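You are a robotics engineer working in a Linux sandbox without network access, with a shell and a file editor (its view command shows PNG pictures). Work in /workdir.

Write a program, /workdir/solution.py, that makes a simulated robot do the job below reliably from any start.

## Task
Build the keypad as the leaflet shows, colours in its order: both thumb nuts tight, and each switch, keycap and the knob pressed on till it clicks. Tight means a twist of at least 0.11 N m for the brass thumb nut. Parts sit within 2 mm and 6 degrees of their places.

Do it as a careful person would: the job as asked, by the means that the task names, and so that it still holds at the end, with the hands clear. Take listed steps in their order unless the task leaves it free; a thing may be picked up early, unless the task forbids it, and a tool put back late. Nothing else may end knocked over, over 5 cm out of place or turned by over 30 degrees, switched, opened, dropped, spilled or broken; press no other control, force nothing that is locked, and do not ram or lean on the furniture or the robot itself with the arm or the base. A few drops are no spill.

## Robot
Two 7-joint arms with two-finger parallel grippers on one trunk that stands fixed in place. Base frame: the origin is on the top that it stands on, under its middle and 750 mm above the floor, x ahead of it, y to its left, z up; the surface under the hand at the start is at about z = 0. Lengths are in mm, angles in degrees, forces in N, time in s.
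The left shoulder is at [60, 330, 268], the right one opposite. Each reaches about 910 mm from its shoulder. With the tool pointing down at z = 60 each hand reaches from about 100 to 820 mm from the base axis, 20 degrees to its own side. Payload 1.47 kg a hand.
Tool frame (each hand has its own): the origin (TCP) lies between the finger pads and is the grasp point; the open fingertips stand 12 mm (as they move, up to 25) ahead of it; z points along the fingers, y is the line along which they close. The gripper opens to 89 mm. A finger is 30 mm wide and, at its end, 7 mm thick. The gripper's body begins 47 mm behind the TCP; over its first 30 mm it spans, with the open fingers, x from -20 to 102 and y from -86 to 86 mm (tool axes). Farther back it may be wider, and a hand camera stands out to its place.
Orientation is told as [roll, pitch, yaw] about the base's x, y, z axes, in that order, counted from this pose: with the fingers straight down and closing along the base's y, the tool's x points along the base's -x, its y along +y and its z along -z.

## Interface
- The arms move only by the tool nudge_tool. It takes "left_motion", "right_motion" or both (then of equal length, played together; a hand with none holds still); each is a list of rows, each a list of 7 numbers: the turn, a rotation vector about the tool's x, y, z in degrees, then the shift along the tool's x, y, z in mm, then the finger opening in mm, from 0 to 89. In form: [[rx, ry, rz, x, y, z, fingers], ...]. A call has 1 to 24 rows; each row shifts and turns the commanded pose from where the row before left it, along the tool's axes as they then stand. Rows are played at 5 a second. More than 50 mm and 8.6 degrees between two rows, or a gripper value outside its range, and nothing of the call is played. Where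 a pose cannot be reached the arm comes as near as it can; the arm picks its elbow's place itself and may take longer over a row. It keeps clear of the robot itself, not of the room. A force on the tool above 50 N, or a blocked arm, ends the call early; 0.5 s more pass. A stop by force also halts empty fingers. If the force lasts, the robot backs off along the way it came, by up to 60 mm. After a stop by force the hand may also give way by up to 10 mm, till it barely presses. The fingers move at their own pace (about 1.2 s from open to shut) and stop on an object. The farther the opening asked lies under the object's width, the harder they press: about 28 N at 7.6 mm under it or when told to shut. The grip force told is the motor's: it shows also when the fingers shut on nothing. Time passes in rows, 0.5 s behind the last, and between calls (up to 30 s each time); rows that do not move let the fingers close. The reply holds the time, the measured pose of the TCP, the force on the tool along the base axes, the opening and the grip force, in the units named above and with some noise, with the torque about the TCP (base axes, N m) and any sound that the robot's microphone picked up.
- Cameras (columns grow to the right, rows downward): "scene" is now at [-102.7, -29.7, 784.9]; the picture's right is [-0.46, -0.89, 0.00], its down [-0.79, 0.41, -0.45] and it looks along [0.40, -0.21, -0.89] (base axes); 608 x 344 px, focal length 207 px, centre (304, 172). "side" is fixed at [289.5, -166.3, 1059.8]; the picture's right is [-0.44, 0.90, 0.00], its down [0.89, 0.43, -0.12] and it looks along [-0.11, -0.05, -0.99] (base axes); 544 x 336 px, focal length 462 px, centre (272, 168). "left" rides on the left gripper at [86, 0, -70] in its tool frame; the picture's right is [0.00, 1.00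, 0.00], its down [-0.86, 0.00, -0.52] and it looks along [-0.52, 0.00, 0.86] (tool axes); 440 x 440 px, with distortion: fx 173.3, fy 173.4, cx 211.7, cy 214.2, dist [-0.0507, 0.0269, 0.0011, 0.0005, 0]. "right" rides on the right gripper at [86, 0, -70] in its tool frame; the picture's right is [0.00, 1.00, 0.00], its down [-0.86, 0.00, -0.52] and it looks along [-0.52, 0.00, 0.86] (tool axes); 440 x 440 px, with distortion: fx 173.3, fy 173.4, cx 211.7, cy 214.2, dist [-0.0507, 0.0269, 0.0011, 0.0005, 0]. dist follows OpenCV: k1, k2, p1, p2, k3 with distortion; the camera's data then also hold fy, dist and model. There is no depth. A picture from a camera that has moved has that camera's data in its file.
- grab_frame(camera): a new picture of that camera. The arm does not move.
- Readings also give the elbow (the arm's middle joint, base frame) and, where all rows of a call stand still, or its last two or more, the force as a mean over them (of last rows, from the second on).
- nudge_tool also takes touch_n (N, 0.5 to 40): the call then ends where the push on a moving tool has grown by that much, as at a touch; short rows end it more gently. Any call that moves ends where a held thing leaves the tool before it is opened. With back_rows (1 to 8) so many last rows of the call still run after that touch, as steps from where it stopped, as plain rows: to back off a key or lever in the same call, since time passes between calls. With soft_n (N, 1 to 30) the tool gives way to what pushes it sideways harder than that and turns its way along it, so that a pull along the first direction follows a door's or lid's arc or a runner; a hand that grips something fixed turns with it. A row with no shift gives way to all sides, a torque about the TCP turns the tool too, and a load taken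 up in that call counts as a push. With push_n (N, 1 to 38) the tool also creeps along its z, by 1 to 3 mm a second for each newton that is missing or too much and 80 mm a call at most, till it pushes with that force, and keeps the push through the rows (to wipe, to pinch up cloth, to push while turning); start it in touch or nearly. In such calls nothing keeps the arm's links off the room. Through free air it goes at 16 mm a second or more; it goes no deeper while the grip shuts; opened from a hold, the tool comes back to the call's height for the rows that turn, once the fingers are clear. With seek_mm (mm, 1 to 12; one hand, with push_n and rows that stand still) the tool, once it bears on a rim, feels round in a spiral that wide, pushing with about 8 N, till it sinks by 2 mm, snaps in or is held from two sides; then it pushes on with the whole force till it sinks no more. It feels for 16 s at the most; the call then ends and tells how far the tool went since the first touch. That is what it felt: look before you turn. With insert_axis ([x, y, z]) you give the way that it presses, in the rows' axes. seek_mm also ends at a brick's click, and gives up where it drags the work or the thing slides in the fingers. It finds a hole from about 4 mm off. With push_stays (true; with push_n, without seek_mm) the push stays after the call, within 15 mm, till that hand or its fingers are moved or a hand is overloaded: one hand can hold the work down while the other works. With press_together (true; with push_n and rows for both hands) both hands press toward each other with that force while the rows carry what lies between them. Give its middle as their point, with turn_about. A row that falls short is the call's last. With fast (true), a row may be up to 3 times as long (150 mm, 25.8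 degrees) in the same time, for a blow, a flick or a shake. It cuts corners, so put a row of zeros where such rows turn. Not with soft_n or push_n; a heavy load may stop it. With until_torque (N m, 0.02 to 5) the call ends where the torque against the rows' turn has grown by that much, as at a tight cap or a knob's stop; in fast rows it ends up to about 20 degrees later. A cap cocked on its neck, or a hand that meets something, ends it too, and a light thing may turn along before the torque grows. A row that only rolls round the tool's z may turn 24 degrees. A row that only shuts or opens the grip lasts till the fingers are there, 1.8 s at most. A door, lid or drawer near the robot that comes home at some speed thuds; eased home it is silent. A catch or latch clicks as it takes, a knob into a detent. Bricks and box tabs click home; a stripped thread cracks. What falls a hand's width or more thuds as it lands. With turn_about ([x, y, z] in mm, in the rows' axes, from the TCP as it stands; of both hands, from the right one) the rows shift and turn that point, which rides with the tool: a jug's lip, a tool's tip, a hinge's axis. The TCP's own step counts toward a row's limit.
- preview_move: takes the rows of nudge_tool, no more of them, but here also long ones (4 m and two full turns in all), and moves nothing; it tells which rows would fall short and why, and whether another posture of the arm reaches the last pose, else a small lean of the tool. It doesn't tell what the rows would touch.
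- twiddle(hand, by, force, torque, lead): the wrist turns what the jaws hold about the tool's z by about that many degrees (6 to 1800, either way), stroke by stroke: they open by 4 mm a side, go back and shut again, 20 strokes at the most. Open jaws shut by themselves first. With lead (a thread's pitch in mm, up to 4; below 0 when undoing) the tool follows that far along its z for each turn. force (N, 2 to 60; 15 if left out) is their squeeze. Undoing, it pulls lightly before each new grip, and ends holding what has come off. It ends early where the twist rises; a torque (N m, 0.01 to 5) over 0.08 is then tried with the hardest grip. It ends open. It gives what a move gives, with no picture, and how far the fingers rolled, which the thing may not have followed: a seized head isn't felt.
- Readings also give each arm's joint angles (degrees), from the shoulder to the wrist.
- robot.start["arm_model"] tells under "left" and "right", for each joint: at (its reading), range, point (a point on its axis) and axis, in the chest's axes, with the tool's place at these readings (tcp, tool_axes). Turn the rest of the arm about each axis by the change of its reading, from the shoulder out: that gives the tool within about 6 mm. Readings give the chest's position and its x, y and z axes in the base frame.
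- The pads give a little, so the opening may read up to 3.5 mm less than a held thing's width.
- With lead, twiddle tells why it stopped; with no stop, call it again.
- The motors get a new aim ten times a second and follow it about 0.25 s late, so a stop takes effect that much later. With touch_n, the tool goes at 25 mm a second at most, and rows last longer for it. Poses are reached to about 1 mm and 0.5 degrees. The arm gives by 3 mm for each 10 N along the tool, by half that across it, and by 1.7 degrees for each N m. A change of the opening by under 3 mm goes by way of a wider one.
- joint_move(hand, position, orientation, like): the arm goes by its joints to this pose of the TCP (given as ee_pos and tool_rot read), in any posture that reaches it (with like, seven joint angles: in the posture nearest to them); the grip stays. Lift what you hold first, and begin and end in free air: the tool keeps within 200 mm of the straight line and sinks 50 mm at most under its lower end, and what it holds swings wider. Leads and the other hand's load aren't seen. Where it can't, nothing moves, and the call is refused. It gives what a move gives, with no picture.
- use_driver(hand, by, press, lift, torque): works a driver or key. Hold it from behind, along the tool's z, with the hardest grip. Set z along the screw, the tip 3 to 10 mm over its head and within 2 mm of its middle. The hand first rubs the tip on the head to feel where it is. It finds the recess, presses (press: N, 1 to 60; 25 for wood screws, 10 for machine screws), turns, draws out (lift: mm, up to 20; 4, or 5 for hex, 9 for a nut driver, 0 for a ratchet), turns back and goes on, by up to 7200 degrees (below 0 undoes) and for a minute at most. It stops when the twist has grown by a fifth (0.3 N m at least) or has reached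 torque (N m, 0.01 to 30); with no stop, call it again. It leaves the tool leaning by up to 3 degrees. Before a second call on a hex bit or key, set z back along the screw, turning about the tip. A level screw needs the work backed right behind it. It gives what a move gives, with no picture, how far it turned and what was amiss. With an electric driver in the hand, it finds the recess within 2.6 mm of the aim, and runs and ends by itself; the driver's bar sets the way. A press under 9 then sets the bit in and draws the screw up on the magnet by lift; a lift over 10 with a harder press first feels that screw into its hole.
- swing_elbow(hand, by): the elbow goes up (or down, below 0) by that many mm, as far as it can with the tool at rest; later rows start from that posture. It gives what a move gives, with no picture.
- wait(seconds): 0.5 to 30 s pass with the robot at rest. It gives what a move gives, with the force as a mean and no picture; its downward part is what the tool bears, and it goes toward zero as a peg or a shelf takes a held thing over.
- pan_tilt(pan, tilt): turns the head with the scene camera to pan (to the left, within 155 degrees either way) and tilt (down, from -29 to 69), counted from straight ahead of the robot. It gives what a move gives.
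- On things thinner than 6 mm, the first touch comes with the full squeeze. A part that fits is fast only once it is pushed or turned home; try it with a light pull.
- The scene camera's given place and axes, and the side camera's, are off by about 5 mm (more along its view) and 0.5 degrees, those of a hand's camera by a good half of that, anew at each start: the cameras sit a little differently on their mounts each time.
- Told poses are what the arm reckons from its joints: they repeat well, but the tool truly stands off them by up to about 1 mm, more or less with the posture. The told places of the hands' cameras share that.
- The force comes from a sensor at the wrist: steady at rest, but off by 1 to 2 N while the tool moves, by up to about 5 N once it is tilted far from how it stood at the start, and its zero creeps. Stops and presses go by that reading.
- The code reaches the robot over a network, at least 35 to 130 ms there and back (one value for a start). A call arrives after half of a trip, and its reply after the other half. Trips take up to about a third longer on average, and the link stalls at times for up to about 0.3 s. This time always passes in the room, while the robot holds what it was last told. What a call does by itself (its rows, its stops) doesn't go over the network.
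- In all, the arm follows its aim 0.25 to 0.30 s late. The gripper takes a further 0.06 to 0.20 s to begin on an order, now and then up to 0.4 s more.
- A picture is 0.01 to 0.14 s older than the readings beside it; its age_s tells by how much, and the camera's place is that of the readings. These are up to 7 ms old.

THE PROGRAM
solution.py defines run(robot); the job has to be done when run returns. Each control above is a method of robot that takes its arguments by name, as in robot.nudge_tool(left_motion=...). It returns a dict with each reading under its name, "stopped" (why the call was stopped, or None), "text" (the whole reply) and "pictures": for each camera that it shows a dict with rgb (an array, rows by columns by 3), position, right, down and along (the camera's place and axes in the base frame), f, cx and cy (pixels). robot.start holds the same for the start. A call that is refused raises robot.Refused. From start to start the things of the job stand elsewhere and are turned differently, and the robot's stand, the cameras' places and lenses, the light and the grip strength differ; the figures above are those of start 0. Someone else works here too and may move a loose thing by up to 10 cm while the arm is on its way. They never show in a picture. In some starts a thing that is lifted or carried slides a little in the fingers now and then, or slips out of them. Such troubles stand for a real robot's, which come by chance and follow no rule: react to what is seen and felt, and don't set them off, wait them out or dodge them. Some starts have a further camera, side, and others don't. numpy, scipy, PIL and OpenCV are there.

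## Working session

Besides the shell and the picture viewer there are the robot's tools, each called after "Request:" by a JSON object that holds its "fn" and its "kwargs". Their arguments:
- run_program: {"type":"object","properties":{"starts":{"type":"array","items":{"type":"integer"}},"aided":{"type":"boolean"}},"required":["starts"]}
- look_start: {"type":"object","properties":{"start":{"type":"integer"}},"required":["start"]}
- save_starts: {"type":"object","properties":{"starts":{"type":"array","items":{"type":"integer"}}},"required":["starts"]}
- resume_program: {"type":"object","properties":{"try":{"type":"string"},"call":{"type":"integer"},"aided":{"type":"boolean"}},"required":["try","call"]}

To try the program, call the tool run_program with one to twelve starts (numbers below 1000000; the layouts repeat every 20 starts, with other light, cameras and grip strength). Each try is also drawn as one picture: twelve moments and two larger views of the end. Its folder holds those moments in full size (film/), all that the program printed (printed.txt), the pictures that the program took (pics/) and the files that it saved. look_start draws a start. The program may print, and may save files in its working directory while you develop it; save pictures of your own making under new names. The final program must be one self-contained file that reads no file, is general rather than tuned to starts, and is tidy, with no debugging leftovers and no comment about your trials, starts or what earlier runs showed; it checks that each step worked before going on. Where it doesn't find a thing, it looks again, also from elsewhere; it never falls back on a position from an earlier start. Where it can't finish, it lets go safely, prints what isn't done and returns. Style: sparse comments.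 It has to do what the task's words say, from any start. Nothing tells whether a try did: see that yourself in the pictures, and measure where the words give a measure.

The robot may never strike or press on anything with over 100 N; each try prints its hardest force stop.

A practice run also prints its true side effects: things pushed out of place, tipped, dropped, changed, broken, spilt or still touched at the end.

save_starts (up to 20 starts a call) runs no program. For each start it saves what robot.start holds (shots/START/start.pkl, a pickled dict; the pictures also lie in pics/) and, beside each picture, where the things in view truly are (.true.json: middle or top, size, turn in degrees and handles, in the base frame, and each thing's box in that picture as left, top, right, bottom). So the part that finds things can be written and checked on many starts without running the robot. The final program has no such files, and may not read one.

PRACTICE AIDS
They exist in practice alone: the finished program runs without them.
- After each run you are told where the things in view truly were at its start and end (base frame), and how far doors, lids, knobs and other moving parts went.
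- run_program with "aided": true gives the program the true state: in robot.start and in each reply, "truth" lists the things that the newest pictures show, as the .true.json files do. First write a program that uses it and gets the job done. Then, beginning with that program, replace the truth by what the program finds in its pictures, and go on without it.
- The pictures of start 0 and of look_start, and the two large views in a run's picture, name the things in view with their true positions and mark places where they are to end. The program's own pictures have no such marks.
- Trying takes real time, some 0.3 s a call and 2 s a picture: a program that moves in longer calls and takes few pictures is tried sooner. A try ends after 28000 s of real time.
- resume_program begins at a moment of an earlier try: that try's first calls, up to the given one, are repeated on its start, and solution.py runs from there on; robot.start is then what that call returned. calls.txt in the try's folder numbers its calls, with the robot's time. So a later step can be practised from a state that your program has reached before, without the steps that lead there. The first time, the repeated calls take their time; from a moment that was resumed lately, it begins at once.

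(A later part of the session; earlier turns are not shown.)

```bash
cd /workdir && cat src/b_view.py exp/dbg.py
```

```text
# ---------------------------------------------------------------- the camera

class View:
    """One picture of the hand camera. All views share the correction of its mount."""
    MOUNT = np.array([86., 0., -70.])
    AXES = np.array([[0, 1, 0], [-.8572, 0, -.515], [-.515, 0, .8572]]).T

    def __init__(self, picture, pos, rot, opening, correction):
        self.rgb = picture['rgb'].astype(np.float32)
        self.focal = np.array([picture['f'], picture.get('fy', picture['f'])])
        self.centre = np.array([picture['cx'], picture['cy']])
        self.dist = np.array(picture.get('dist', np.zeros(5)), float)
        self.pos, self.rot, self.correction = pos, rot, correction
        self.free = np.full(self.rgb.shape[:2], 255, np.uint8)
        tip, half = tip_ahead(opening), opening / 2
        finger = [[x, half + y, tip - z] for x in (-17, 17) for y, z in ((-.5, -1), (9, -1), (-.5, 35), (17, 30))]
        link = [[x, half + y, tip - z] for x in (-17, 17) for y, z in ((-5, 33), (20, 30), (38, 60), (38, 75), (-25, 75))]
        for outline, side in product((finger, link), (-1, 1)):
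            self.hide(pos + (np.array(outline) * [1, side, 1]) @ rot.T)
        self.free[int(self.project(pos + rot @ [33, 0, -47])[1]):] = 0

    def hide(self, points):
        cv2.fillConvexPoly(self.free, cv2.convexHull(np.int32(self.project(points).round())), 0)

    @property
    def eye(self):
        return self.pos + self.rot @ (self.MOUNT + self.correction[:3])

    @property
    def axes(self):
        return self.rot @ self.AXES @ turn(self.correction[3:])

    def project(self, points):
        local = (points - self.eye) @ self.axes
        x, y = np.moveaxis(np.clip(local[..., :2] / np.maximum(local[..., 2:], 1), -2.5, 2.5), -1, 0)
        k1, k2, p1, p2, k3 = self.dist
        r2 = x * x + y * y
        gain = 1 + r2 * (k1 + r2 * (k2 + r2 * k3))
        return self.centre + self.focal * np.stack([x * gain + 2 * p1 * x * y + p2 * (r2 + 2 * x * x),
                                                    y * gain + 2 * p2 * x * y + p1 * (r2 + 2 * y * y)], -1)

    def sample(self, pixels, image=None):
        image = self.rgb if image is None else image
        grid = np.float32(pixels).reshape(len(pixels), -1, 2)
        return cv2.remap(image, grid, None, cv2.INTER_LINEAR).reshape(pixels.shape[:-1] + image.shape[2:])

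    def sees(self, pixels):
        return self.sample(pixels, self.free) == 255

    def sharpness(self, points):
        """Pixels per mm, discounted for a slanting look."""
        rays = points - self.eye
        return self.focal[0] * rays[..., 2] ** 2 / norm(rays) ** 3


def grid(origin, across, along, size, step=1.):
    """Points of a plane patch: rows run across, columns along."""
    rows, columns = (np.arange(0, length, step) for length in size)
    return origin + rows[:, None, None] * across + columns[:, None] * along


def mosaic(views, points):
    """Colours at the points, each from the views that see it best."""
    total, weights = np.zeros(points.shape, np.float32), np.full(points.shape[:-1], 1e-20, np.float32)
    for view in views:
        pixels = view.project(points)
        weight = view.sees(pixels) * view.sharpness(points) ** 12
        total += weight[..., None] * view.sample(pixels)
        weights += weight
    return total / weights[..., None]


def blueness(rgb):
    return (rgb[..., 2] - rgb[..., 0]) / (rgb.sum(-1) + 60)


def greenness(rgb):
    return (rgb[..., 1] - np.maximum(rgb[..., 0], rgb[..., 2])) / (rgb.sum(-1) + 60)


def paleness(rgb):
    return np.log(rgb.min(-1) + 30) / 6


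def locate(image, points, boxes, yaws, allowed=True):
    """Best place of a pattern of weighted boxes (x, y, length, width, weight): score, position, yaw."""
    step, best = norm(points[0, 1] - points[0, 0]), (-np.inf,)
    reach = max(np.hypot(abs(x) + length / 2, abs(y) + width / 2) for x, y, length, width, _ in boxes) // step * step + step
    span = np.arange(-reach, reach + step / 2, step)
    for yaw in yaws:
        local = np.stack(np.meshgrid(span, span, indexing='ij'), -1) @ spin(yaw)[:2, :2]
        kernel = np.zeros(local.shape[:2], np.float32)
        for x, y, length, width, weight in boxes:
            cover = np.clip((np.array([length, width]) / 2 - abs(local - [x, y])) / step + .5, 0, 1).prod(-1)
            kernel += weight * cover / cover.sum()
        score = np.where(allowed, cv2.filter2D(image, -1, kernel, borderType=cv2.BORDER_REPLICATE), -1)
        peak = np.unravel_index(score.argmax(), score.shape)
        if score[peak] > best[0]:
            best = score[peak], points[peak], yaw
    return best


# ---------------------------------------------------------------- the long parts, by their edges

RIM, PRINT, FINE_PRINT = range(3)


def box_edges(x, y, length, width, z, spacing=8., inward=False, kind=RIM):
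    """Points on a rectangle, each with the normal that leads out of the material and the kind of its edge."""
    rows = []
    for axis, side in product((0, 1), (-1, 1)):
        half = np.array([length, width]) / 2
        for along in np.linspace(-1, 1, max(2, int(2 * half[1 - axis] / spacing))) * max(.3, half[1 - axis] - 3.5):
            normal = side * np.eye(3)[axis]
            rows.append(np.r_[[x, y, z] + half[axis] * normal + along * np.eye(3)[1 - axis], -normal if inward else normal, kind])
    return np.array(rows)


def printed_ring(x, radius):
    normals = [spin(angle)[:, 0] for angle in range(0, 360, 30)]
    return np.array([[*([x, 0, 0] + radius * normal), *-normal, PRINT] for normal in normals])


class Body:
    """Something rigid with a pose. The long parts have x along the row of keys, toward the knob."""

    def __init__(self, pos, rot, edges=None, tint=None):
        self.pos, self.rot, self.edges, self.tint = np.array(pos, float), rot, edges, tint
        self.match, self.plain_reach = 0., 2.

    def at(self, *local):
        return self.pos + self.rot @ local

    def covers(self, points, length, width):
        return np.all(abs((points - self.pos) @ spin(self.yaw))[..., :2] < [length / 2, width / 2], -1)

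    @property
    def yaw(self):
        return heading(self.rot[:, 0])

    @property
    def tilt(self):
        return tilt_of(self.rot[:, 2])

    def within(self, frame):
        """This pose in the axes of another body, or of the hand."""
        return Body((self.pos - frame.pos) @ frame.rot, frame.rot.T @ self.rot)

    def tool_for(self, pos, rot):
        """Where the tool must be to bring this pose, given in its axes, to that one."""
        rot = rot @ self.rot.T
        return pos - rot @ self.pos, rot

    def moved(self, change):
        return self.pos + change[:3], turn(change[3:]) @ self.rot

    def trace(self, view, reach):
        """Look for print and for the edges that face away from the camera: their model points, pixels and normals."""
        points, normals = self.pos + self.edges[:, :3] @ self.rot.T, self.edges[:, 3:6] @ self.rot.T
        pixels = view.project(points)
        along = view.project(points + .2 * np.cross(self.rot[:, 2], normals)) - pixels
        along /= norm(along)[:, None] + 1e-9
        across = along[:, ::-1] * [1, -1]
        across *= np.sign(np.sum((view.project(points + .2 * normals) - pixels) * across, 1))[:, None]
        offsets = np.arange(-reach - 1, reach + 1.01, .25)
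        patch = pixels[:, None, None] + offsets[:, None, None] * across[:, None, None] + np.c_[[-1, 0, 1]] * along[:, None, None]
        colours = view.sample(patch).mean(2)
        if self.tint and reach > self.plain_reach:
            slope = 400 * (self.tint(colours[:, :-6]) - self.tint(colours[:, 6:]))
        else:
            slope = norm(colours[:, :-6] - colours[:, 6:])
        peak = slope[:, 1:-1].argmax(1) + 1
        before, top, after = (slope[np.arange(len(peak)), peak + i] for i in (-1, 0, 1))
        offset = offsets[peak + 3] + .125 * (before - after) / np.minimum(before - 2 * top + after, -1e-6)
        rays = points - view.eye
        kinds, sharpness = self.edges[:, 6], view.sharpness(points)
        shown = (kinds != RIM) | (np.sum(rays * normals, 1) / norm(rays) > -.04)
        shown &= view.sees(patch).all((1, 2)) & np.where(kinds == FINE_PRINT, (sharpness > .55) & (reach <= 3), sharpness > .2)
        found = shown & (top >= np.maximum(before, after)) & (top > 10)
        return self.edges[found, :3], (pixels + offset[:, None] * across)[found], across[found], shown.sum()


LEVEL, FREE, FIXED = np.array([1, 1, 0, 0, 0, 1.]), np.ones(6), np.zeros(6)


def fit_edges(bodies, views, reaches, slack=LEVEL, mount_slack=FIXED):
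    """Move the bodies, and the camera's mount if it has slack, till their edges lie on those in the pictures."""
    correction = views[0].correction
    for reach in reaches:
        traces = [(i, view, *body.trace(view, reach)) for i, body in enumerate(bodies) for view in views]
        first = correction.copy()
        scale = np.r_[np.tile(slack * [10, 10, 10, 8, 8, 8], len(bodies)), mount_slack * [4, 4, 4, .7, .7, .7]]
        loose = scale > 0

        def unpack(values):
            changes = np.zeros(len(scale))
            changes[loose] = values * scale[loose]
            correction[:] = first + changes[-6:]
            return [body.moved(change) for body, change in zip(bodies, changes.reshape(-1, 6))]

        def misses(values):
            poses = unpack(values)
            return [np.sum((view.project(poses[i][0] + points @ poses[i][1].T) - pixels) * normals, 1)
                    for i, view, points, pixels, normals, _ in traces]

        values = least_squares(lambda values: np.concatenate(misses(values) + [.3 * values]), np.zeros(loose.sum()),
                               loss='cauchy', f_scale=reach / 4, max_nfev=8).x
        close = [np.sum(abs(miss) < .6) for miss in misses(values)]
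        for i, (body, pose) in enumerate(zip(bodies, unpack(values))):
            own = slice(i * len(views), (i + 1) * len(views))
            body.pos, body.rot = pose
            body.match = sum(close[own]) / max(20, sum(trace[-1] for trace in traces[own]))


STUD, ENCODER, HOLES = 93., 58.9, -65.8 + 19.02 * np.arange(6)
LENGTH, WIDTH, BOARD_THICK, PLATE_THICK, MAT_Z, SLAB_Z = 210., 42., 1.6, 5., 6., 22.8
MAT_SIZE, GUTTER = (660., 170.), 9.
CASE_EDGES = box_edges(0, 0, 214, 44, 0)
BOARD_EDGES = np.vstack([box_edges(0, 0, LENGTH - .4, WIDTH - .4, 0), *(printed_ring(x, 5.85) for x in (-STUD, STUD)),
                         box_edges(45.6, -13.3, 8.8, 8.8, 0, 3, True, FINE_PRINT),
                         *(box_edges(x, 11.6, 4, 2.3, 0, 8, True, FINE_PRINT) for x in HOLES)])
PLATE_EDGES = np.vstack([box_edges(0, 0, LENGTH, WIDTH, 0), *(box_edges(x, 0, 14, 14, 0, 4, True) for x in (*HOLES, ENCODER))])


def table(z, step):
    return grid(np.array([40., -800., z]), *np.eye(3)[:2], (420, 1120), step)


def find_case(views):
    points = table(SLAB_Z, 3.)
    score, pos, yaw = locate(blueness(mosaic(views, points)), points, [(0, 0, 206, 36, 1), (0, 25, 206, 6, -.5), (0, -25, 206, 6, -.5)],
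                             range(-130, -49, 2))
    return Body(pos, spin(yaw), CASE_EDGES, blueness), score


def find_mat(views, case):
    points = table(MAT_Z, 2.)
    sides = [(0, y, 640, 6, w) for y, w in ((-82, 1), (82, 1), (-88, -1), (88, -1))]
    ends = [(x, 0, 6, 160, w) for x, w in ((-327, 1), (327, 1), (-333, -1), (333, -1))]
    score, pos, yaw = locate(paleness(mosaic(views, points)), points, sides + ends, case.yaw + np.arange(-6, 7),
                             case.covers(points, MAT_SIZE[0] - LENGTH, MAT_SIZE[1] - WIDTH))
    return Body(pos, spin(yaw), box_edges(0, 0, *MAT_SIZE, 0, 20), paleness), score


def find_plate(views):
    pattern = [(x, y, 11, width, weight) for x in (*HOLES, ENCODER) for y, width, weight in ((0, 11, -2), (13, 10, 1), (-13, 10, 1))]
    pattern += [(x + 9.5, 0, 3, 11, 2) for x in HOLES] + [(x, 0, 11, 11, -12 / 7) for x in (*HOLES, ENCODER)]
    finds = []
    for z in (21, 11):
        points = table(z, 2.)
        finds.append(locate(paleness(mosaic(views, points)), points, pattern, range(-180, 180, 3)))
    _, pos, yaw = max(finds, key=lambda find: find[0])
    return [Body(pos, spin(yaw), PLATE_EDGES)]


def find_board(views):
    """The board both ways round, each placed by the end that would be the encoder's, since the other may be hidden."""
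    points = table(12, 3.)
    green = np.clip(greenness(mosaic(views, points)), 0, .08)
    pattern = [(0, 0, LENGTH, WIDTH, 1), (0, 0, 240, 72, -.5), (100, 0, 10, WIDTH, .15), (110, 0, 10, WIDTH, -.15)]
    _, pos, yaw = locate(green, points, pattern, range(0, 360, 3))
    _, other, back = locate(green, points, pattern, range(yaw + 177, yaw + 184, 3))
    return [Body(pos, spin(yaw), BOARD_EDGES, greenness), Body(other, spin(back), BOARD_EDGES, greenness)]


import pickle, time
say_print = print
class Spy:
    """Practice wrapper: keeps truth, clock and pictures for offline checks."""
    def __init__(s, robot):
        s.r = robot; s.start = robot.start; s.Refused = robot.Refused; s.T = []; s.clock = robot.start['clock']; s.log = []; s.ev = []; s.out = open('log.txt', 'w'); s.force = s.tq = np.zeros(3); s.n = 0; s.cap = 1750
    def __getattr__(s, k):
        def call(**kw):
            try: r = getattr(s.r, k)(**kw)
            except s.Refused as e:
                s.say('REFUSED', k, np.round(kw.get('position', 0)), str(e)[:20]); raise
            s.force = np.array(r.get('right_wrist_force', s.force)); s.tq = r.get('right_torque', s.tq)
            s.n += 1; s.clock = r.get('clock', s.clock)
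            if s.clock > s.cap: raise SystemError('clock cap')
            if k == 'grab_frame': s.T = r.get('truth', []); s.pic = r['pictures']['right']
            h = [l for l in r['text'].split('\n') if l.startswith(('heard', 'stopped', 'seek', 'fingers rolled'))]
            if h: s.say('  *', k, {a: b for a, b in kw.items() if not isinstance(b, list) and a != 'hand'}, r.get('right_ee_pos'), r.get('right_wrist_force'), ' | '.join(x.replace('(right hand)', '').replace('the force on the tool changed by as much as was asked', 'touch').split('; the commanded')[0][:150] for x in h))
            return r
        return call
    def say(s, *a):
        print('%4.0f #%d' % (s.clock, s.n), *[np.round(x, 2) if isinstance(x, (np.ndarray, float, np.floating)) else x for x in a], file=s.out, flush=True)
    def true(s, name, near=None):
        c = [t for t in s.T if t['name'].replace('key switch', 'switch').replace('thumb ', '').replace('volume', 'black') == name]
        return min(c, key=lambda t: 0 if near is None else norm(np.array(t['centre']) - near), default=None)

def spy_on(robot):
    np.set_printoptions(suppress=True, linewidth=200)
    R = Spy(robot); job = Job(R); b = job.bench; h = job.hand; tag = ['']
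    def hook(obj, name, after=None, before=None):
        f = getattr(obj, name)
        def g(*a, **k):
            t = time.process_time(); tag.append(name)
            if before: before(*a)
            try: r = f(*a, **k)
            finally: tag.pop()
            if after: after(r, time.process_time() - t, *a)
            return r
        setattr(obj, name, g)
    def snapped(v, t):
        R.log.append(dict(tag='/'.join(tag), pos=h.pos, rot=h.rot, q=h.joints, w=h.width, cam={k: v for k, v in R.pic.items() if k != 'rgb'}, truth=R.T, corr=b.correction.copy(), clock=R.clock,
                          held=job.held and (job.held.pos.copy(), job.held.rot, getattr(job.source, 'shape', None) and job.source.shape.name)))
    hook(b, 'snap', snapped)
    def vs(p):
        t = R.true(p.shape.name, p.pos)
        return (p.shape.name, p.pos, 'tilt', round(p.tilt), 'm', p.match, 'e', p.edge) + (('err', p.pos - t['centre'], 0 if p.shape.round else round(wrap(p.yaw - t['yaw'], 90), 1), t['tilt']) if t else ())
    def tl(n):
        t = R.true(n); return (t['centre'], t['yaw'], t['tilt']) if t else None
    hook(b, 'explore', lambda r, t: R.say('explore', t, b.case.pos, b.case.yaw, b.case.match, b.mat.pos, b.correction, len(R.log)))
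    hook(b, 'read_leaflet', lambda r, t: R.say('leaflet', t, r))
    hook(b, 'measure', lambda r, t, G: R.say('measure', t, r[0].pos, r[0].yaw, r[0].tilt, np.array([g.match for g in G]), tl('circuit board' if G[0].tint else 'switch plate')))
    hook(b, 'refit', lambda r, t, body, *a: R.say('refit', r, body.pos, body.yaw, body.tilt, body.match, tl('circuit board' if body.tint else 'switch plate')))
    hook(b, 'search', lambda r, t, *a: R.say('search', t, *a, len(R.log), ', '.join('%s %.2f %d %d' % (p.shape.name, p.credit, *p.pos[:2]) for p in b.parts)))
    hook(b, 'inspect', lambda r, t, g, *a: R.say('inspect', t, g.shape.name, len(r[1]), *(vs(r[0]) if r[0] else (None, g.pos))))
    hook(b, 'confirm', lambda r, t, p, *a: R.say('confirm', r, *vs(p)))
    hook(b, 'track_keypad', lambda r, t, *a: R.say('keypad', b.keypad.pos, b.keypad.yaw, b.keypad.match, h.flipped))
    hook(job, 'plan', lambda r, t, *a: R.say('plan', t, r[0][1].pos, 'open', r[0][0].opening, 'direct', r[0][0].direct, 'flip', r[1], 'yaw', heading(r[0][0].rot[:, 1]) - 90))
    hook(job, 'take', lambda r, t, *a: R.say('took', h.width))
    hook(b, 'sight', lambda r, t, body, *a: R.say('sight', body.pos, body.yaw, body.match, a[2]))
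    hook(h, 'glide', lambda r, t, *a: R.say('glide', r, a[0], h.pos))
    hook(h, 'fold', lambda r, t, *a: R.say('fold', *a))
    hook(h, 'push', lambda r, t, *a: R.say('  push', *a, h.pos, R.force, job.held and job.foot_height()))
    hook(job, 'release', before=lambda *a: R.say('release', h.pos, R.force, job.held and job.in_hand().pos, job.held and job.in_hand().tilt))
    def hold(r, t, *a):
        l = R.log[-1]; at = l['pos'] + l['rot'] @ job.held.pos; t = R.true(job.source.shape.name, at)
        if t: R.say('hold err', (t['centre'] - at) @ h.rot, t['tilt'])
    hook(job, 'bring', hold)
    hook(job, 'tighten', lambda r, t: R.say('tighten', r, h.pos))
    hook(h, 'roll_to', lambda r, t, *a: 'tighten' in tag and R.say('  roll', r, h.joints[6], round(h.twist, 3), h.width, R.force))
    hook(job, 'slide_in', lambda r, t, *a: R.say('slide', r, t))
    hook(b, 'stray', lambda r, t: R.say('stray', r, (R.true(job.source.shape.name) or {}).get('centre')))
    hook(job, 'recover', before=lambda: job.held and R.say('recover', h.width, h.pos))
    hook(job, 'set_down', before=lambda: R.say('set down'))
    hook(job, 'attempt', before=lambda *a: R.say('==', a[0]))
    globals()['print'] = lambda m, *a, **k: say_print(m, *a, **k) if k else (R.say('TROUBLE', str(m)[:130]), say_print(str(m)[:130], *a))
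    fe = globals()['fit_edges']
    def fit_spy(bodies, views, reaches, *a):
        p = bodies[0].pos, bodies[0].rot; fe(bodies, views, reaches, *a)
        if len(tag) <= 2 and job.held and len(views) == 1 and not isinstance(job.source, Part): R.say('in hand', (bodies[0].pos - p[0]) @ p[1], turn_of(p[1].T @ bodies[0].rot), bodies[0].match, bodies[0].pos, tl('circuit board' if bodies[0].tint else 'switch plate'))
    globals()['fit_edges'] = fit_spy
    return R, job

def guarded(R, f):
    import traceback
    try: f()
    except Exception: say_print(traceback.format_exc()[-700:])
    finally: pickle.dump(R.log, open('log.pkl', 'wb')); R.say('end'); say_print('clock', R.clock)
```

```bash
cd /workdir && cat src/a_arm.py
```

```text
"""Builds the keypad with the right hand and its camera. Lengths in mm, angles in degrees."""
from collections import Counter, namedtuple
from contextlib import suppress
from itertools import permutations, product

import cv2
import numpy as np
from scipy.ndimage import median_filter
from scipy.optimize import least_squares
from scipy.spatial.transform import Rotation

UP = np.array([0., 0., 1.])
TOOL_DOWN = np.diag([-1., 1., -1.])
TRAVEL_Z = 90.


class Trouble(Exception):
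    """A step that went wrong and can be tried again."""


class Slipped(Exception):
    """What was held has left the fingers, or all but."""


class Stuck(Exception):
    """A step that cannot be done."""


def turn(vector):
    return cv2.Rodrigues(np.radians(np.array(vector, float)))[0]


def turn_of(matrix):
    return Rotation.from_matrix(matrix).as_rotvec(degrees=True)


def spin(yaw):
    return turn([0, 0, yaw])


def upright(yaw):
    return spin(yaw) @ TOOL_DOWN


def heading(vector):
    return np.degrees(np.arctan2(vector[1], vector[0]))


def tilt_of(vector):
    return np.degrees(np.arccos(np.clip(vector[2], -1, 1)))


def wrap(angle, period=360):
    return (angle + period / 2) % period - period / 2


def norm(vector):
    return np.linalg.norm(vector, axis=-1)


def at_height(point, z):
    return np.array([point[0], point[1], z])


def tip_ahead(opening):
    """How far the fingertips stand ahead of the TCP."""
    return np.sqrt(55 ** 2 - (opening / 2 - 9) ** 2) - 29.9


# ---------------------------------------------------------------- the arm

class Chain:
    """Kinematics of one arm, to choose postures and to foresee joint moves."""

    def __init__(self, model, origin, axes):
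        self.axes = np.array(model['axis']) @ axes
        self.axes /= norm(self.axes)[:, None]
        self.points = np.array(model['point']) @ axes + origin
        self.tcp = np.array(model['tcp']) @ axes + origin
        self.tool = (np.array(model['tool_axes']) @ axes).T
        self.rest = np.array(model['at'])
        self.low, self.high = np.array(model['range']).T
        self.shoulder = self.points[0]

    def forward(self, joints):
        rot, shift, points, axes = np.eye(3), np.zeros(3), [], []
        for axis, point, angle in zip(self.axes, self.points, joints - self.rest):
            points.append(rot @ point + shift)
            axes.append(rot @ axis)
            rot = rot @ turn(axis * angle)
            shift = points[-1] - rot @ point
        return rot @ self.tcp + shift, rot @ self.tool, np.array(points), np.array(axes)

    def solve(self, pos, rot, like):
        low, high = self.low + 5, self.high - 5
        stiff = np.array([.3, .03, .3, .03, .6, .03, .003]) ** 2
        joints = np.clip(like, low, high)
        for i in range(40):
            tcp, tool, points, axes = self.forward(joints)
            miss = np.r_[pos - tcp, 3.5 * turn_of(rot @ tool.T)]
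            if i > 15 and norm(miss) < .5:
                return joints
            jac = np.vstack([np.radians(np.cross(axes, tcp - points).T), 3.5 * axes.T])
            pull = stiff * (i < 15)
            free = np.ones(7, bool)
            for _ in range(2):
                part = jac * free
                step = np.linalg.solve(part.T @ part + np.diag(pull + .01), part.T @ miss + free * pull * (like - joints))
                free &= ~((joints <= low) & (step < 0) | (joints >= high) & (step > 0))
            joints = np.clip(joints + step * min(1, 25 / (abs(step).max() + 1e-9)), low, high)
        return None

    def needs_flip(self, pos, rot):
        """Close to the shoulder the tool only points down with the wrist folded over."""
        return norm((pos - 247 * rot[:, 2] - self.shoulder)[:2]) < 226

    def posture(self, pos, rot, flipped):
        """Joint angles for a pose and how strained they are; None where it is out of reach."""
        wrist = (pos - 247 * rot[:, 2] - self.shoulder)[:2]
        bearing = heading(wrist)
        roll = wrap(bearing + 90 - heading(rot[:, 1]) + (30 if flipped else 180))
        like = np.array([bearing, -15, 0, 145, 155 * flipped, 40 - 80 * flipped, np.clip(roll, -150, 150)])
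        if flipped and bearing > -50 and norm(wrist) > 185:
            like[:3] += [-55, 27, 55]  # with the elbow out, the shoulder does not spin round as the hand goes down
        joints = self.solve(pos, rot, like)
        if joints is None or (joints[4] > 90) != flipped:
            return None, np.inf
        room = np.minimum(joints - self.low, self.high - joints)
        return joints, np.maximum(0, [30, 20, 20, 8, 15, 20, 35] - room).sum() + .2 * abs(joints[4] - like[4])


class Hand:
    WRIST = np.array([[102, y, z] for y in (-30, 30) for z in (-50, -90)]
                     + [[x, y, z] for x, y in ((45, 0), (-45, 0), (0, 55), (0, -55)) for z in (-85, -250)], float)

    def __init__(self, robot, side):
        start = robot.start
        self.robot, self.side = robot, side
        self.chain = Chain(start['arm_model'][side], np.array(start['chest position']), np.array(start['chest axes']))
        self.wall = None
        self.carry(None)
        self.sounds, self.refused = [], []
        self.read(start)
        self.sync()
        self.opening = min(self.width, 89.)

    def read(self, reply):
        key = self.side + '_'
        self.pos = np.array(reply[key + 'ee_pos'], float)
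        self.rot = Rotation.from_euler('xyz', reply[key + 'tool_rot'], degrees=True).as_matrix() @ TOOL_DOWN
        self.twist = reply[key + 'torque'][2]
        self.width = reply[key + 'gripper_width']
        self.joints = np.array(reply[key + 'joint angles'], float)
        self.stopped = reply.get('stopped') or ''
        for line in reply['text'].split('\n'):
            if line.startswith('heard:'):
                self.sounds += line[6:].replace(',', ' ').split()
        if self.firm and (self.width < 8 or 'left the tool' in self.stopped):
            self.firm = False
            raise Slipped('it slipped in the fingers')

    def carry(self, outline):
        """Note what the fingers hold, as points in the tool's axes."""
        self.load, self.firm = outline, outline is not None

    def sync(self):
        """Take the measured pose as the commanded one."""
        self.aim, self.aim_rot = self.pos, self.rot

    @property
    def flipped(self):
        return bool(abs(self.joints[4]) > 90)

    def follow(self, poses, **options):
        """One call through the poses; each row makes up for the rounding of those before it."""
        rows, aim, aim_rot = [], self.aim, self.aim_rot
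        for pos, rot in poses:
            step = np.round(np.r_[turn_of(aim_rot.T @ rot), (pos - aim) @ aim_rot], 1)
            aim, aim_rot = aim + aim_rot @ step[3:], aim_rot @ turn(step[:3])
            rows.append([float(value) for value in (*step, self.opening)])
        self.read(self.robot.nudge_tool(**{self.side + '_motion': rows}, **options))
        self.aim, self.aim_rot = aim, aim_rot
        if self.stopped or 'push_n' in options or norm(aim - self.pos) > 6:
            self.sync()

    def stay(self, count, **options):
        self.follow([(self.aim, self.aim_rot)] * count, **options)

    def grip(self, opening):
        self.opening = opening
        self.stay(1)

    def push(self, force, count, **options):
        self.stay(count, push_n=force, **(options or {'soft_n': 1}))

    def line(self, pos, rot=None, step=25., **options):
        """Straight move; tells whether the tool got there."""
        shift, twist = pos - self.aim, np.zeros(3) if rot is None else turn_of(self.aim_rot.T @ rot)
        count = int(max(norm(shift) / step, norm(twist) / 8)) + 1
        poses = [(self.aim + share * shift, self.aim_rot @ turn(share * twist)) for share in np.arange(1, count + 1) / count]
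        for i in range(0, count, 24):
            self.follow(poses[i:i + 24], **options)
            if self.stopped:
                return False
        return norm(self.pos - pos) < 3

    def roll_to(self, angle, **options):
        """Turn the last joint to an angle; gives the size of that turn."""
        by = angle - self.joints[6]
        self.follow([(self.aim, self.aim_rot @ spin(part)) for part in np.linspace(0, by, int(abs(by) / 23.8) + 2)[1:]], **options)
        return by

    def rise(self, z=TRAVEL_Z):
        for _ in range(3):
            if self.pos[2] < z - 6:
                self.line(at_height(self.aim, z))

    def hull(self, pos, rot, opening=None):
        """Outer points of the hand's body, and of its fingertips with what they hold."""
        opening = self.opening if opening is None else opening
        signs, tip = np.array(list(product((-1, 1), (-1, 1), (1,)))), tip_ahead(opening)
        body = np.vstack([self.WRIST, signs * [16, 41 + opening / 2, tip - 59]])
        body = ((body + body[:, None]) / 2)[np.triu_indices(len(body))]
        tips = np.vstack([signs * [15, 7 + opening / 2, tip], *([] if self.load is None else [self.load])])
        return pos + body @ rot.T, pos + tips @ rot.T

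    def room(self, pos, rot, opening=None):
        """Least distance of the hand and its load from the leaflet, the robot's stands and things on the table."""
        body, tips = self.hull(pos, rot, opening)
        x, y, _ = np.vstack(self.hull(pos, rot, 89)).T  # the robot guards its shoulders as if the fingers were open
        gaps = [body[:, 2] - 26, np.hypot(x - self.chain.shoulder[0], abs(y) - abs(self.chain.shoulder[1])) - 64]
        x, y, z = np.vstack([body, tips]).T
        gaps.append(np.hypot(x, y) - np.where(abs(z - 92) < 30, 74, 52))
        if self.wall is not None:
            gaps.append(np.max([.866 * (self.wall[0] - x) + .5 * z, z - 235, np.minimum(y - self.wall[1], z - 45)], 0))
        return min(gap.min() for gap in gaps)

    def lowest(self, pos, rot):
        return np.vstack(self.hull(pos, rot))[:, 2].min()

    def strain(self, pos, rot, flipped, opening=None):
        """Cost of standing at a pose; infinite where the hand can't be."""
        room = self.room(pos, rot, opening)
        to_other_arm = norm((pos - self.chain.shoulder * [1, -1, 1])[:2])
        if room < 1 or pos[0] < 30 or to_other_arm < (245 if flipped else 175) or self.chain.needs_flip(pos, rot) and not flipped:
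            return np.inf
        joints, strain = self.chain.posture(pos, rot, flipped)
        strain += 150 * sum(norm(pos - place) < 20 and norm(rot - way).max() < .08 for place, way in self.refused)
        return strain if joints is None else strain + 2 * max(0, 15 - room) + .03 * abs(joints - self.joints).max()

    def choose(self, options):
        """The cheapest of (cost, poses, opening, result), and the wrist posture that serves all its poses."""
        least, choice = np.inf, None
        for cost, poses, opening, result in sorted(options, key=lambda option: option[0]):
            for flipped in (False, True) if self.load is None else (self.flipped,):
                total = cost + 40 * (flipped != self.flipped)
                for pos, rot in poses:
                    if total < least:
                        total += self.strain(pos, rot, flipped, opening)
                if total < least:
                    least, choice = total, (result, flipped)
        if choice is None:
            raise Trouble('the arm cannot get there')
        return choice

    def swing(self, pos, rot, joints):
        angles = Rotation.from_matrix(rot @ TOOL_DOWN).as_euler('xyz', degrees=True)
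        self.read(self.robot.joint_move(hand=self.side, position=[float(v) for v in pos],
                                        orientation=[float(v) for v in angles], like=[float(v) for v in joints]))
        self.aim, self.aim_rot = np.array(pos, float), rot
        if self.stopped or norm(self.pos - pos) > 6:
            self.sync()
        if norm(self.pos - pos) > 6:
            raise Trouble('the arm was stopped on its way')

    def is_clear(self, path):
        rooms, lows = np.array([(self.room(*pose), self.lowest(*pose)) for pose in path]).T
        return rooms.min() > min(15, rooms[0] - 2, rooms[-1] - 2) and lows.min() > min(60, lows[0] - 3, lows[-1] - 3)

    def glide(self, pos, rot):
        """Straight move, if the present posture can follow it with room to spare; tells whether the tool got there."""
        shift, twist, joints = pos - self.pos, turn_of(self.rot.T @ rot), self.joints
        shares = np.linspace(0, 1, int(max(norm(shift) / 20, norm(twist) / 10)) + 3)
        path = [(self.pos + share * shift, self.rot @ turn(share * twist)) for share in shares]
        for pose in path[1:]:
            before, joints = joints, self.chain.solve(*pose, joints)
            if joints is None or abs(joints - before).max() > 35 or (abs(joints[4]) > 90) != self.flipped:
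                return False
        return self.is_clear(path) and self.line(pos, rot) and norm(turn_of(self.rot.T @ rot)) < 2

    def hop(self, pos, rot, depth=0):
        """Move in the present posture: by the joints, else straight, else by way of a place with more room."""
        joints, _ = self.chain.posture(pos, rot, self.flipped)
        if joints is None:
            raise Trouble('a place is out of reach')
        path = [self.chain.forward(self.joints + (joints - self.joints) * t)[:2] for t in np.linspace(0, 1, 13)]
        if self.is_clear(path):
            with suppress(self.robot.Refused):
                return self.swing(pos, rot, joints)
        if self.glide(pos, rot):
            return None
        middle, way = (self.pos + pos) / 2, path[6][1]
        for lift, out in product((10, 50, 110, 180), (0, 25, -25, 50, -50, 100)):
            via = middle + [out, 0, lift]
            if depth < 3 and self.room(via, way) > 22 and self.strain(via, way, self.flipped) < np.inf:
                self.hop(via, way, depth + 1)
                return self.hop(pos, rot, depth + 1)
        raise Trouble('no free way for the arm')

    def travel(self, pos, rot, flipped=None):
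        pos = np.array(pos, float)
        flipped = self.flipped if flipped is None else flipped
        for lift in (0, 80, 120):
            try:
                self.rise(self.pos[2] + lift)
                if flipped != self.flipped:
                    self.fold(flipped)
                return self.hop(pos, rot)
            except Trouble as error:
                failure = error
        self.refused.append((pos, rot))
        raise failure

    def fold(self, flipped):
        """Change the wrist's posture high above the work, where its wide swing is harmless."""
        for reach, z in ((215, 310), (250, 340), (290, 380)):
            pos, rot = at_height(self.chain.shoulder, z) + [reach, 0, 0], upright(90)
            joints, _ = self.chain.posture(pos, rot, flipped)
            with suppress(self.robot.Refused):
                self.hop(pos, rot)
                return self.swing(pos, rot, joints)
        raise Trouble('the wrist would not change its posture')

    def park(self):
        """Draw an idle arm in and swing it to its own side."""
        self.rise(380)
        start = heading(self.aim - self.chain.shoulder)
        rot = spin(-start) @ self.aim_rot
        for bearing in np.linspace(start, np.copysign(50, self.chain.shoulder[1]), 3):
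            self.line(at_height(self.chain.shoulder, 380) + spin(bearing) @ [300, 0, 0], spin(bearing) @ rot, step=45)
```

```bash
cd /workdir && cat src/c_parts.py
```

```text
# ---------------------------------------------------------------- the small parts, by drawing and comparing

HUES = {'red': 0, 'yellow': 43, 'green': 135, 'blue': 218, 'purple': 275}
COLOURS = [*HUES, 'white']
MAIN, DARK, LIGHT = np.eye(3)
UPRIGHT = np.array([1, 1, 1, 0, 0, 1.])
SURE = .7


def square(half, other=None):
    return np.array([[1, 1], [-1, 1], [-1, -1], [1, -1]]) * [half, other or half]


def disc(radius):
    return np.array([spin(angle)[:2, 0] for angle in range(0, 360, 24)]) * radius * 1.007


def ring(point, radius):
    return point + np.insert(disc(radius), 2, 0, 1)


def kernel(size):
    return cv2.getStructuringElement(cv2.MORPH_ELLIPSE, (size, size))


class Shape:
    """A stack of tapered prisms (z, z, outline, outline, paint) with flat marks (z, outline, paint) on its ends."""

    def __init__(self, kind, colour, layers, marks, rests):
        self.kind, self.colour, self.rests = kind, colour, rests
        self.name = f'{colour} {kind}'
        self.round = len(layers[0][2]) > 4
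        self.height = max(layer[1] for layer in layers)
        self.width = 2 * max(layer[2].max() for layer in layers)
        faces = []
        for z0, z1, low, high, paint in layers:
            low, high = np.insert(low, 2, z0, 1), np.insert(high, 2, z1, 1)
            walls = [np.array([low[i - 1], low[i], high[i], high[i - 1]]) for i in range(len(low))]
            faces += [(face, paint, (z0 + z1) / 2) for face in (*walls, high, low[::-1])]
        for z, outline, paint in marks:
            faces.append((np.insert(outline if z else outline[::-1], 2, z, 1), paint, z or -1))
        self.points = np.vstack([face for face, _, _ in faces]) - UP * self.height / 2
        self.starts = np.cumsum([0] + [len(face) for face, _, _ in faces])
        self.normals = np.array([np.cross(face[1] - face[0], face[2] - face[1]) for face, _, _ in faces])
        self.normals /= norm(self.normals)[:, None]
        self.paints = 255 * np.array([paint for _, paint, _ in faces])
        self.levels = np.array([level for _, _, level in faces]) - self.height / 2

    def depth(self, rot):
        """How far it reaches under its middle."""
        return -(self.points @ rot[2]).min()


def switch(colour):
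    stem = [(11.3, 15.2, bar, bar, MAIN) for bar in (square(2.1, .6), square(.6, 2.1))]
    return Shape('switch', colour, [(0, 1, square(5.9), square(6.8), DARK), (1, 5.4, square(6.8), square(6.8), DARK),
                                    (5.4, 6.2, square(7.5), square(7.5), MAIN), (6.2, 10.7, square(7.5), square(6.5), MAIN),
                                    (10.7, 11.3, square(3.35), square(3.35), DARK), *stem], [], (78, 105, 137))


def keycap(colour):
    bars, slant = [square(3.75, .45), square(.45, 3.75)], spin(45)[:2, :2]
    symbol = {'green': [(disc(3.05), LIGHT)], 'red': [(square(2.8), LIGHT)], 'purple': [(square(2.7) @ slant, LIGHT)],
              'blue': [(disc(3.5), LIGHT), (disc(2.05), MAIN)], 'yellow': [(bar, DARK) for bar in bars],
              'white': [(bar @ slant, DARK) for bar in bars]}[colour]
    return Shape('keycap', colour, [(0, 10.3, square(9), square(8.2), MAIN), (10.3, 12, square(8.2), square(6.8), MAIN)],
                 [(0, square(2.1), DARK), *((12, *mark) for mark in symbol)], (101, 180))


SHAPES = {shape.name: shape for shape in [
    *map(switch, COLOURS), *map(keycap, COLOURS),
    Shape('nut', 'brass', [(0, 2.5, disc(5.8), disc(5.8), MAIN), (2.5, 11, disc(7.6), disc(7.6), MAIN)],
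          [(z, disc(2.55), DARK) for z in (0, 11)], (90, 180)),
    Shape('knob', 'black', [(0, 16, disc(10.3), disc(10.3), MAIN)], [(0, disc(3.2), DARK)], (90,))]}
BLOCK = Shape('block', 'wooden', [(0, 10, square(15., 4), square(15., 4), MAIN)], [], ())


def page_points(mat, along, up):
    """Points of the leaflet, which leans behind the mat."""
    return mat.pos + np.stack([along, MAT_SIZE[1] / 2 + GUTTER + .5 * up, 3 - MAT_Z + .866 * up], -1) @ mat.rot.T


def matt(rgb):
    """The picture without the highlights on brass."""
    red, green, blue = np.moveaxis(rgb, -1, 0)
    brass = (blue < .5 * red) & (green > .55 * red) & (green < red)
    if brass.sum() < 30:
        return rgb
    usual = np.median(rgb[brass], 0)
    near = cv2.dilate(np.uint8(brass), kernel(7)) * (blue < .85 * red) | cv2.morphologyEx(np.uint8(brass), cv2.MORPH_CLOSE, kernel(9))
    gleam = near * np.clip(np.minimum((red / usual[0] - 1.1) / .15, (green / (red + 1) - usual[1] / usual[0] - .02) / .05), 0, 1)
    return rgb + np.float32(gleam[..., None] * (1.1 * usual - rgb))


class Patch:
    """The window of a view around a point."""
    ZOOM = 4
    BALL = np.array([point / norm(point) for point in np.array(list(product((-1, 0, 1), repeat=3))) if point.any()])

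    def __init__(self, view, point, mat, radius=18):
        self.view, self.eye = view, view.eye
        ball = view.project(point + radius * self.BALL)
        self.corner = ball.min(0).round()
        width, height = np.clip(ball.max(0) - self.corner + 1, 8, 90).astype(int)
        pixels = self.corner + np.stack(np.meshgrid(np.arange(width), np.arange(height)), -1)
        self.rgb = cv2.GaussianBlur(matt(view.sample(pixels)), (5, 5), .7)
        self.ramp = np.float32(3 * (pixels - self.corner) / [width, height])
        self.free = np.float32(view.sees(pixels))
        window = self.filled(cv2.convexHull(np.float32(ball))[:, 0])
        self.weight = (window * self.free).ravel()
        self.shown = self.weight.sum() / max(1, window.sum())
        self.spread = max(1.5, np.sqrt(window.sum()) / 13)
        self.light = max(40., np.percentile(self.rgb.mean(-1), 70))
        half = np.array(MAT_SIZE) / 2
        rim = np.clip(((point - mat.pos) @ mat.rot)[:2] + disc(45), -half, half)
        on_mat = cv2.GaussianBlur(self.filled(view.project(mat.pos + rim @ mat.rot.T[:2])), (5, 5), 1)
        page = np.maximum(((point - mat.pos) @ mat.rot)[:2] + disc(45) - [0, half[1] + GUTTER], [-np.inf, 0])
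        on_page = cv2.GaussianBlur(self.filled(view.project(page_points(mat, *page.T))), (5, 5), 1) * (1 - on_mat) * page[:, 1].any()
        self.zones = [zone for zone in (on_mat, on_page, 1 - on_mat - on_page) if zone.max() > .01]
        self.blank = self.robust(self.rgb - self.backdrop(self.free))

    def filled(self, outline):
        canvas = np.zeros(self.free.shape, np.float32)
        return cv2.fillPoly(canvas, [np.int32((outline - self.corner) * 16)], 1, shift=4)

    def backdrop(self, weight):
        """The smooth ground of mat, leaflet and table, continued from the weighted pixels."""
        ground = 0
        for zone in self.zones:
            sums = np.dstack([self.rgb, np.ones_like(zone)]) * (weight * zone ** 2)[..., None]
            sums = cv2.GaussianBlur(sums, (0, 0), self.spread) + 1e-3 * sums.mean((0, 1)) + 1e-9
            ground = ground + zone[..., None] * sums[..., :3] / sums[..., 3:]
        return ground

    def robust(self, miss):
        miss = miss.reshape(-1, 3) / self.light
        miss = miss - .5 * (miss @ np.full((3, 1), 1 / 3, np.float32))
        return miss * (self.weight / (1 + np.einsum('ij,ij->i', miss, miss) / .02) ** .25)[:, None]

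    def draw(self, shape, pos, rot):
        """How much of each pixel each paint covers, and which way the main paint faces there."""
        pixels = self.view.project(pos + shape.points @ rot.T)
        pixels = np.int32(((pixels - self.corner + .5) * self.ZOOM - .5) * 16)
        eye = (self.eye - pos) @ rot
        facing = np.einsum('ij,ij->i', eye - shape.points[shape.starts[:-1]], shape.normals) > 0
        slopes = (127 * (shape.normals @ rot.T + 1) * shape.paints[:, :1] / 255).tolist()
        paints = shape.paints.tolist()
        height, width = self.free.shape
        canvas = np.zeros((2, height * self.ZOOM, width * self.ZOOM, 3), np.uint8)
        for i in np.argsort(-abs(shape.levels - eye[2]), kind='stable'):
            if facing[i]:
                outline = pixels[shape.starts[i]:shape.starts[i + 1]]
                cv2.fillConvexPoly(canvas[0], outline, paints[i], shift=4)
                cv2.fillConvexPoly(canvas[1], outline, slopes[i], shift=4)
        return [cv2.GaussianBlur(np.float32(cv2.resize(layer, (width, height), interpolation=cv2.INTER_AREA)) / 255, (7, 7), 1)
                for layer in canvas]

    def compare(self, shape, pos, rot):
        """Misses between the picture and the part at this pose, lit as suits it best; also its main colour."""
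        cover, slope = self.draw(shape, pos, rot)
        rest = np.clip(1 - cover.sum(-1), 0, 1)
        own = (self.rgb - rest[..., None] * self.backdrop(rest ** 6 * self.free)).reshape(-1, 3)
        terms = np.dstack([cover, 2 * slope - cover[..., :1], cover[..., :1] * self.ramp]).reshape(-1, 8)
        terms[:, 3:] -= terms[:, :1] * terms[:, 3:].sum(0) / (terms[:, 0].sum() + 1e-3)
        main = {'black': .4, 'white': 1.3}.get(shape.colour, 1)
        usual = self.light * np.array([[main], [.4], [1.5], *[[0]] * 5])
        trust = np.array([[1e-3 if main == 1 else 2], [2], [.5], *[[.3]] * 3, [1], [1]])
        weighted = terms.T * self.weight
        colours = np.linalg.solve(weighted @ terms + np.diagflat(trust), weighted @ own + trust * usual)
        odd = .2 * np.sqrt(trust) * (colours - usual) / self.light
        miss = own - np.float32(terms @ colours)
        if shape.colour == 'brass':  # metal gleams unevenly, so only its tint can be foretold
            tint = np.float32(colours[0] / norm(colours[0]))
            miss -= .55 * terms[:, :1] * np.outer(miss @ tint, tint)
        return np.vstack([self.robust(miss), odd]), colours, rest

    def outline(self, rest):
        """Contrast across a silhouette, on its fainter sides."""
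        rows, columns = np.indices(rest.shape)
        middle = [np.average(index, weights=1.001 - rest) for index in (rows, columns)]
        sectors = np.floor(np.arctan2(rows - middle[0], columns - middle[1]) * 4 / np.pi) % 8
        bands = [(rest > low) & (rest < high) & (self.free > 0) for low, high in ((.03, .3), (.7, .97))]
        steps = [norm(np.subtract(*(self.rgb[band & (sectors == i)].mean(0) for band in bands)))
                 for i in range(8) if all((band & (sectors == i)).any() for band in bands)]
        return np.percentile(steps or [0], 20) / self.light


class Part(Body):
    """A small part; its position is the middle of its axis."""

    def __init__(self, shape, pos, rot):
        super().__init__(pos, rot)
        self.shape, self.edge, self.contrast, self.visits = shape, 0., 0., 0

    @property
    def credit(self):
        return self.match * min(1, self.edge / .2)

    def misses(self, patches, change=FIXED):
        pos, rot = self.moved(change)
        return np.concatenate([patch.compare(self.shape, pos, rot)[0] for patch in patches]).ravel()

    def rate(self, patches):
        """Note what is left unexplained in the windows, and the share of its own pixels' detail that the part explains."""
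        misses, self.colours, self.rests = zip(*(patch.compare(self.shape, self.pos, self.rot) for patch in patches))
        self.cost = sum(np.sum(miss ** 2) for miss in misses)
        masks = [rest.ravel() < .97 for rest in self.rests]
        left = sum(np.sum(miss[:len(mask)][mask] ** 2) for miss, mask in zip(misses, masks))
        self.match = 1 - left / sum(np.sum(patch.blank[mask] ** 2) + 1e-6 for patch, mask in zip(patches, masks))
        return self

    def fit(self, patches, slack, rounds=6):
        probes = np.diag(slack * [.4, .4, .4, 3, 3, 3])[slack > 0]
        misses = self.misses(patches)
        for _ in range(rounds):
            slopes = np.array([self.misses(patches, probe) - self.misses(patches, -probe) for probe in probes]) / 2
            gram = slopes @ slopes.T
            step = -np.linalg.solve(gram + (.004 * np.trace(gram) + 1e-9) * np.eye(len(probes)), slopes @ misses)
            trials = [(self.misses(patches, gain * step @ probes), gain) for gain in (1, 2.2)]
            better, gain = min(trials, key=lambda trial: trial[0] @ trial[0])
            if better @ better >= misses @ misses:
                break
            misses, (self.pos, self.rot) = better, self.moved(gain * step @ probes)
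            if abs(gain * step).max() < .2:
                break
        return self.rate(patches)


def patches_at(views, point, mat, count):
    patches = [Patch(view, point, mat) for view in sorted(views, key=lambda view: -view.sharpness(point))
               if view.sharpness(point) > .3 and view.sees(view.project(point[None]))[0]]
    return [patch for patch in patches if patch.shown > .6][:count]


def chroma(rgb):
    """Hue and saturation as a vector."""
    hue, saturation, _ = cv2.cvtColor(np.float32([[rgb]]), cv2.COLOR_RGB2HSV)[0, 0]
    return saturation * spin(hue)[:2, 0]


def colour_name(rgb):
    """Name of the strongest colour among white-balanced pixels; None where all are grey or brown."""
    rgb = rgb.reshape(-1, 3)
    strength = np.ptp(rgb, axis=1) / (rgb.max(1) + 20)
    tint = chroma(rgb[strength >= np.percentile(strength, 70)].mean(0))
    name = min(HUES, key=lambda name: abs(wrap(heading(tint) - HUES[name])))
    return name if norm(tint) > (.5 if name in ('red', 'yellow') else .34) else None


def difference(image, backdrop):
    miss = (image - backdrop) / (backdrop.mean(-1, keepdims=True) + 30)
    return norm(miss - .5 * miss.mean(-1, keepdims=True))


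def bulk_map(image, known, on_mat, gutter):
    """Contrast of whatever is thicker than a line against the mat, the table or the rows of the gutter behind the mat."""
    contrast = np.full(known.shape, .3, np.float32)
    for zone in map(np.uint8, (on_mat, ~on_mat)):
        inside = (known & (cv2.erode(zone, kernel(7)) > 0))[..., None]
        sums = cv2.blur(cv2.blur(np.dstack([image, np.ones_like(contrast)]) * inside, (45, 45)), (45, 45))
        filled = np.where(inside, image, sums[..., :3] / (sums[..., 3:] + 1e-6))
        backdrop = np.float32(cv2.medianBlur(np.uint8(filled.clip(0, 255)), 45))
        contrast = np.minimum(contrast, difference(image, backdrop) + 1 - cv2.dilate(zone, kernel(9)))
    contrast[gutter] = np.minimum(contrast[gutter], difference(image[gutter], median_filter(image[gutter], (1, 71, 1))))
    return cv2.morphologyEx(cv2.morphologyEx(contrast * known, cv2.MORPH_CLOSE, kernel(5)), cv2.MORPH_OPEN, kernel(7))


def floor_at(mat, points, margin=0):
    return MAT_Z * mat.covers(points, *np.add(MAT_SIZE, 2 * margin))


def may_lean(part, mat):
    return part.match < SURE or floor_at(mat, part.pos, 12) != floor_at(mat, part.pos, -6)


def recognise(views, spot, mat, white, thorough, loose=SHAPES):
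    """The part that best explains what the views show at a spot; only a thorough search tries tipped poses."""
    patches = patches_at(views, spot, mat, 3 if thorough else 2)
    if not patches:
        return None
    view = patches[0].view
    colour = colour_name(view.sample(view.project(grid(spot - [6, 6, 0], *np.eye(3)[:2], (13, 13)))) / white)
    names = [f'{colour or "white"} {kind}' for kind in ('switch', 'keycap')]
    shapes = [SHAPES[name] for name in names + {'yellow': ['brass nut'], None: ['black knob']}.get(colour, []) if name in loose]
    if not shapes:
        return None

    def guess(shape, point, rot, seen):
        z = floor_at(mat, point) + shape.depth(rot)
        return Part(shape, point + (view.eye - point) * (z - point[2]) / (view.eye[2] - point[2]), rot).rate(seen)

    def doubt(part):
        foot = part.pos[2] - part.shape.depth(part.rot)
        hover = min(abs(foot - floor_at(mat, part.pos, margin)) for margin in (-6, 4))
        if 1 < part.tilt < 179:
            return part.cost * (1.08 + .1 * np.clip(hover - 1.2, 0, 2))
        return part.cost * (1 + .1 * np.clip(hover - .6, 0, 5))

    def best(parts, count):
        return sorted(parts, key=doubt)[:count]

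    def around(point, step):
        return [point + [x, y, 0] for x, y in product((-step, 0, step), repeat=2)]

    def resting(shape, tilt, centre):
        """The best fit of a shape that lies with about that tilt."""
        yaws = range(0, 360, 18) if tilt % 180 else range(0, 1 if shape.round else 90, 15)
        rots = [spin(yaw) @ turn([0, tilt, 0]) for yaw in yaws]
        seeds = [guess(shape, point, rot, patches[:1]) for i, point in enumerate(around(centre, 4)) for rot in rots[i % 2::2] or rots]
        seeds = best([seed.rate(patches[:2]) for seed in best(seeds, 12)], 3)
        seed, = best([seed.fit(patches[:2], LEVEL, 3) for seed in seeds], 1)
        seeds = best([Part(shape, seed.pos, spin(yaw) @ seed.rot).rate(patches) for yaw in yaws], 2)
        seed, = best([seed.fit(patches, LEVEL, 3) for seed in seeds], 1)
        return seed.fit(patches, FREE if tilt % 180 else UPRIGHT, 9)

    finds = []
    for shape in shapes:
        seed, = best([guess(shape, point, spin(20), patches[:1]) for point in around(spot, 4)], 1)
        seed, = best([guess(shape, seed.pos, spin(yaw), patches[:1]) for yaw in range(0, 1 if shape.round else 90, 15)], 1)
        finds.append(seed.fit(patches[:1], LEVEL).fit(patches, UPRIGHT if len(patches) > 1 else LEVEL))
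    if colour is None:
        seed, = best([guess(BLOCK, point, spin(mat.yaw + 90), patches[:1]) for point in around(spot, 6)], 1)
        if seed.fit(patches, LEVEL).match > .55:
            finds.append(seed)
    part, = best(finds, 1)
    if thorough and (may_lean(part, mat) or part.shape.kind == 'nut'):
        tries = [resting(shape, tilt, spot) for shape in shapes for tilt in (0, 25, *shape.rests)]
        finds += [part for part in tries if not .1 < part.tilt < 12]
    part, = best(finds, 1)
    part.edge = np.mean([patch.outline(rest) for patch, rest in zip(patches, part.rests)])
    return part
```

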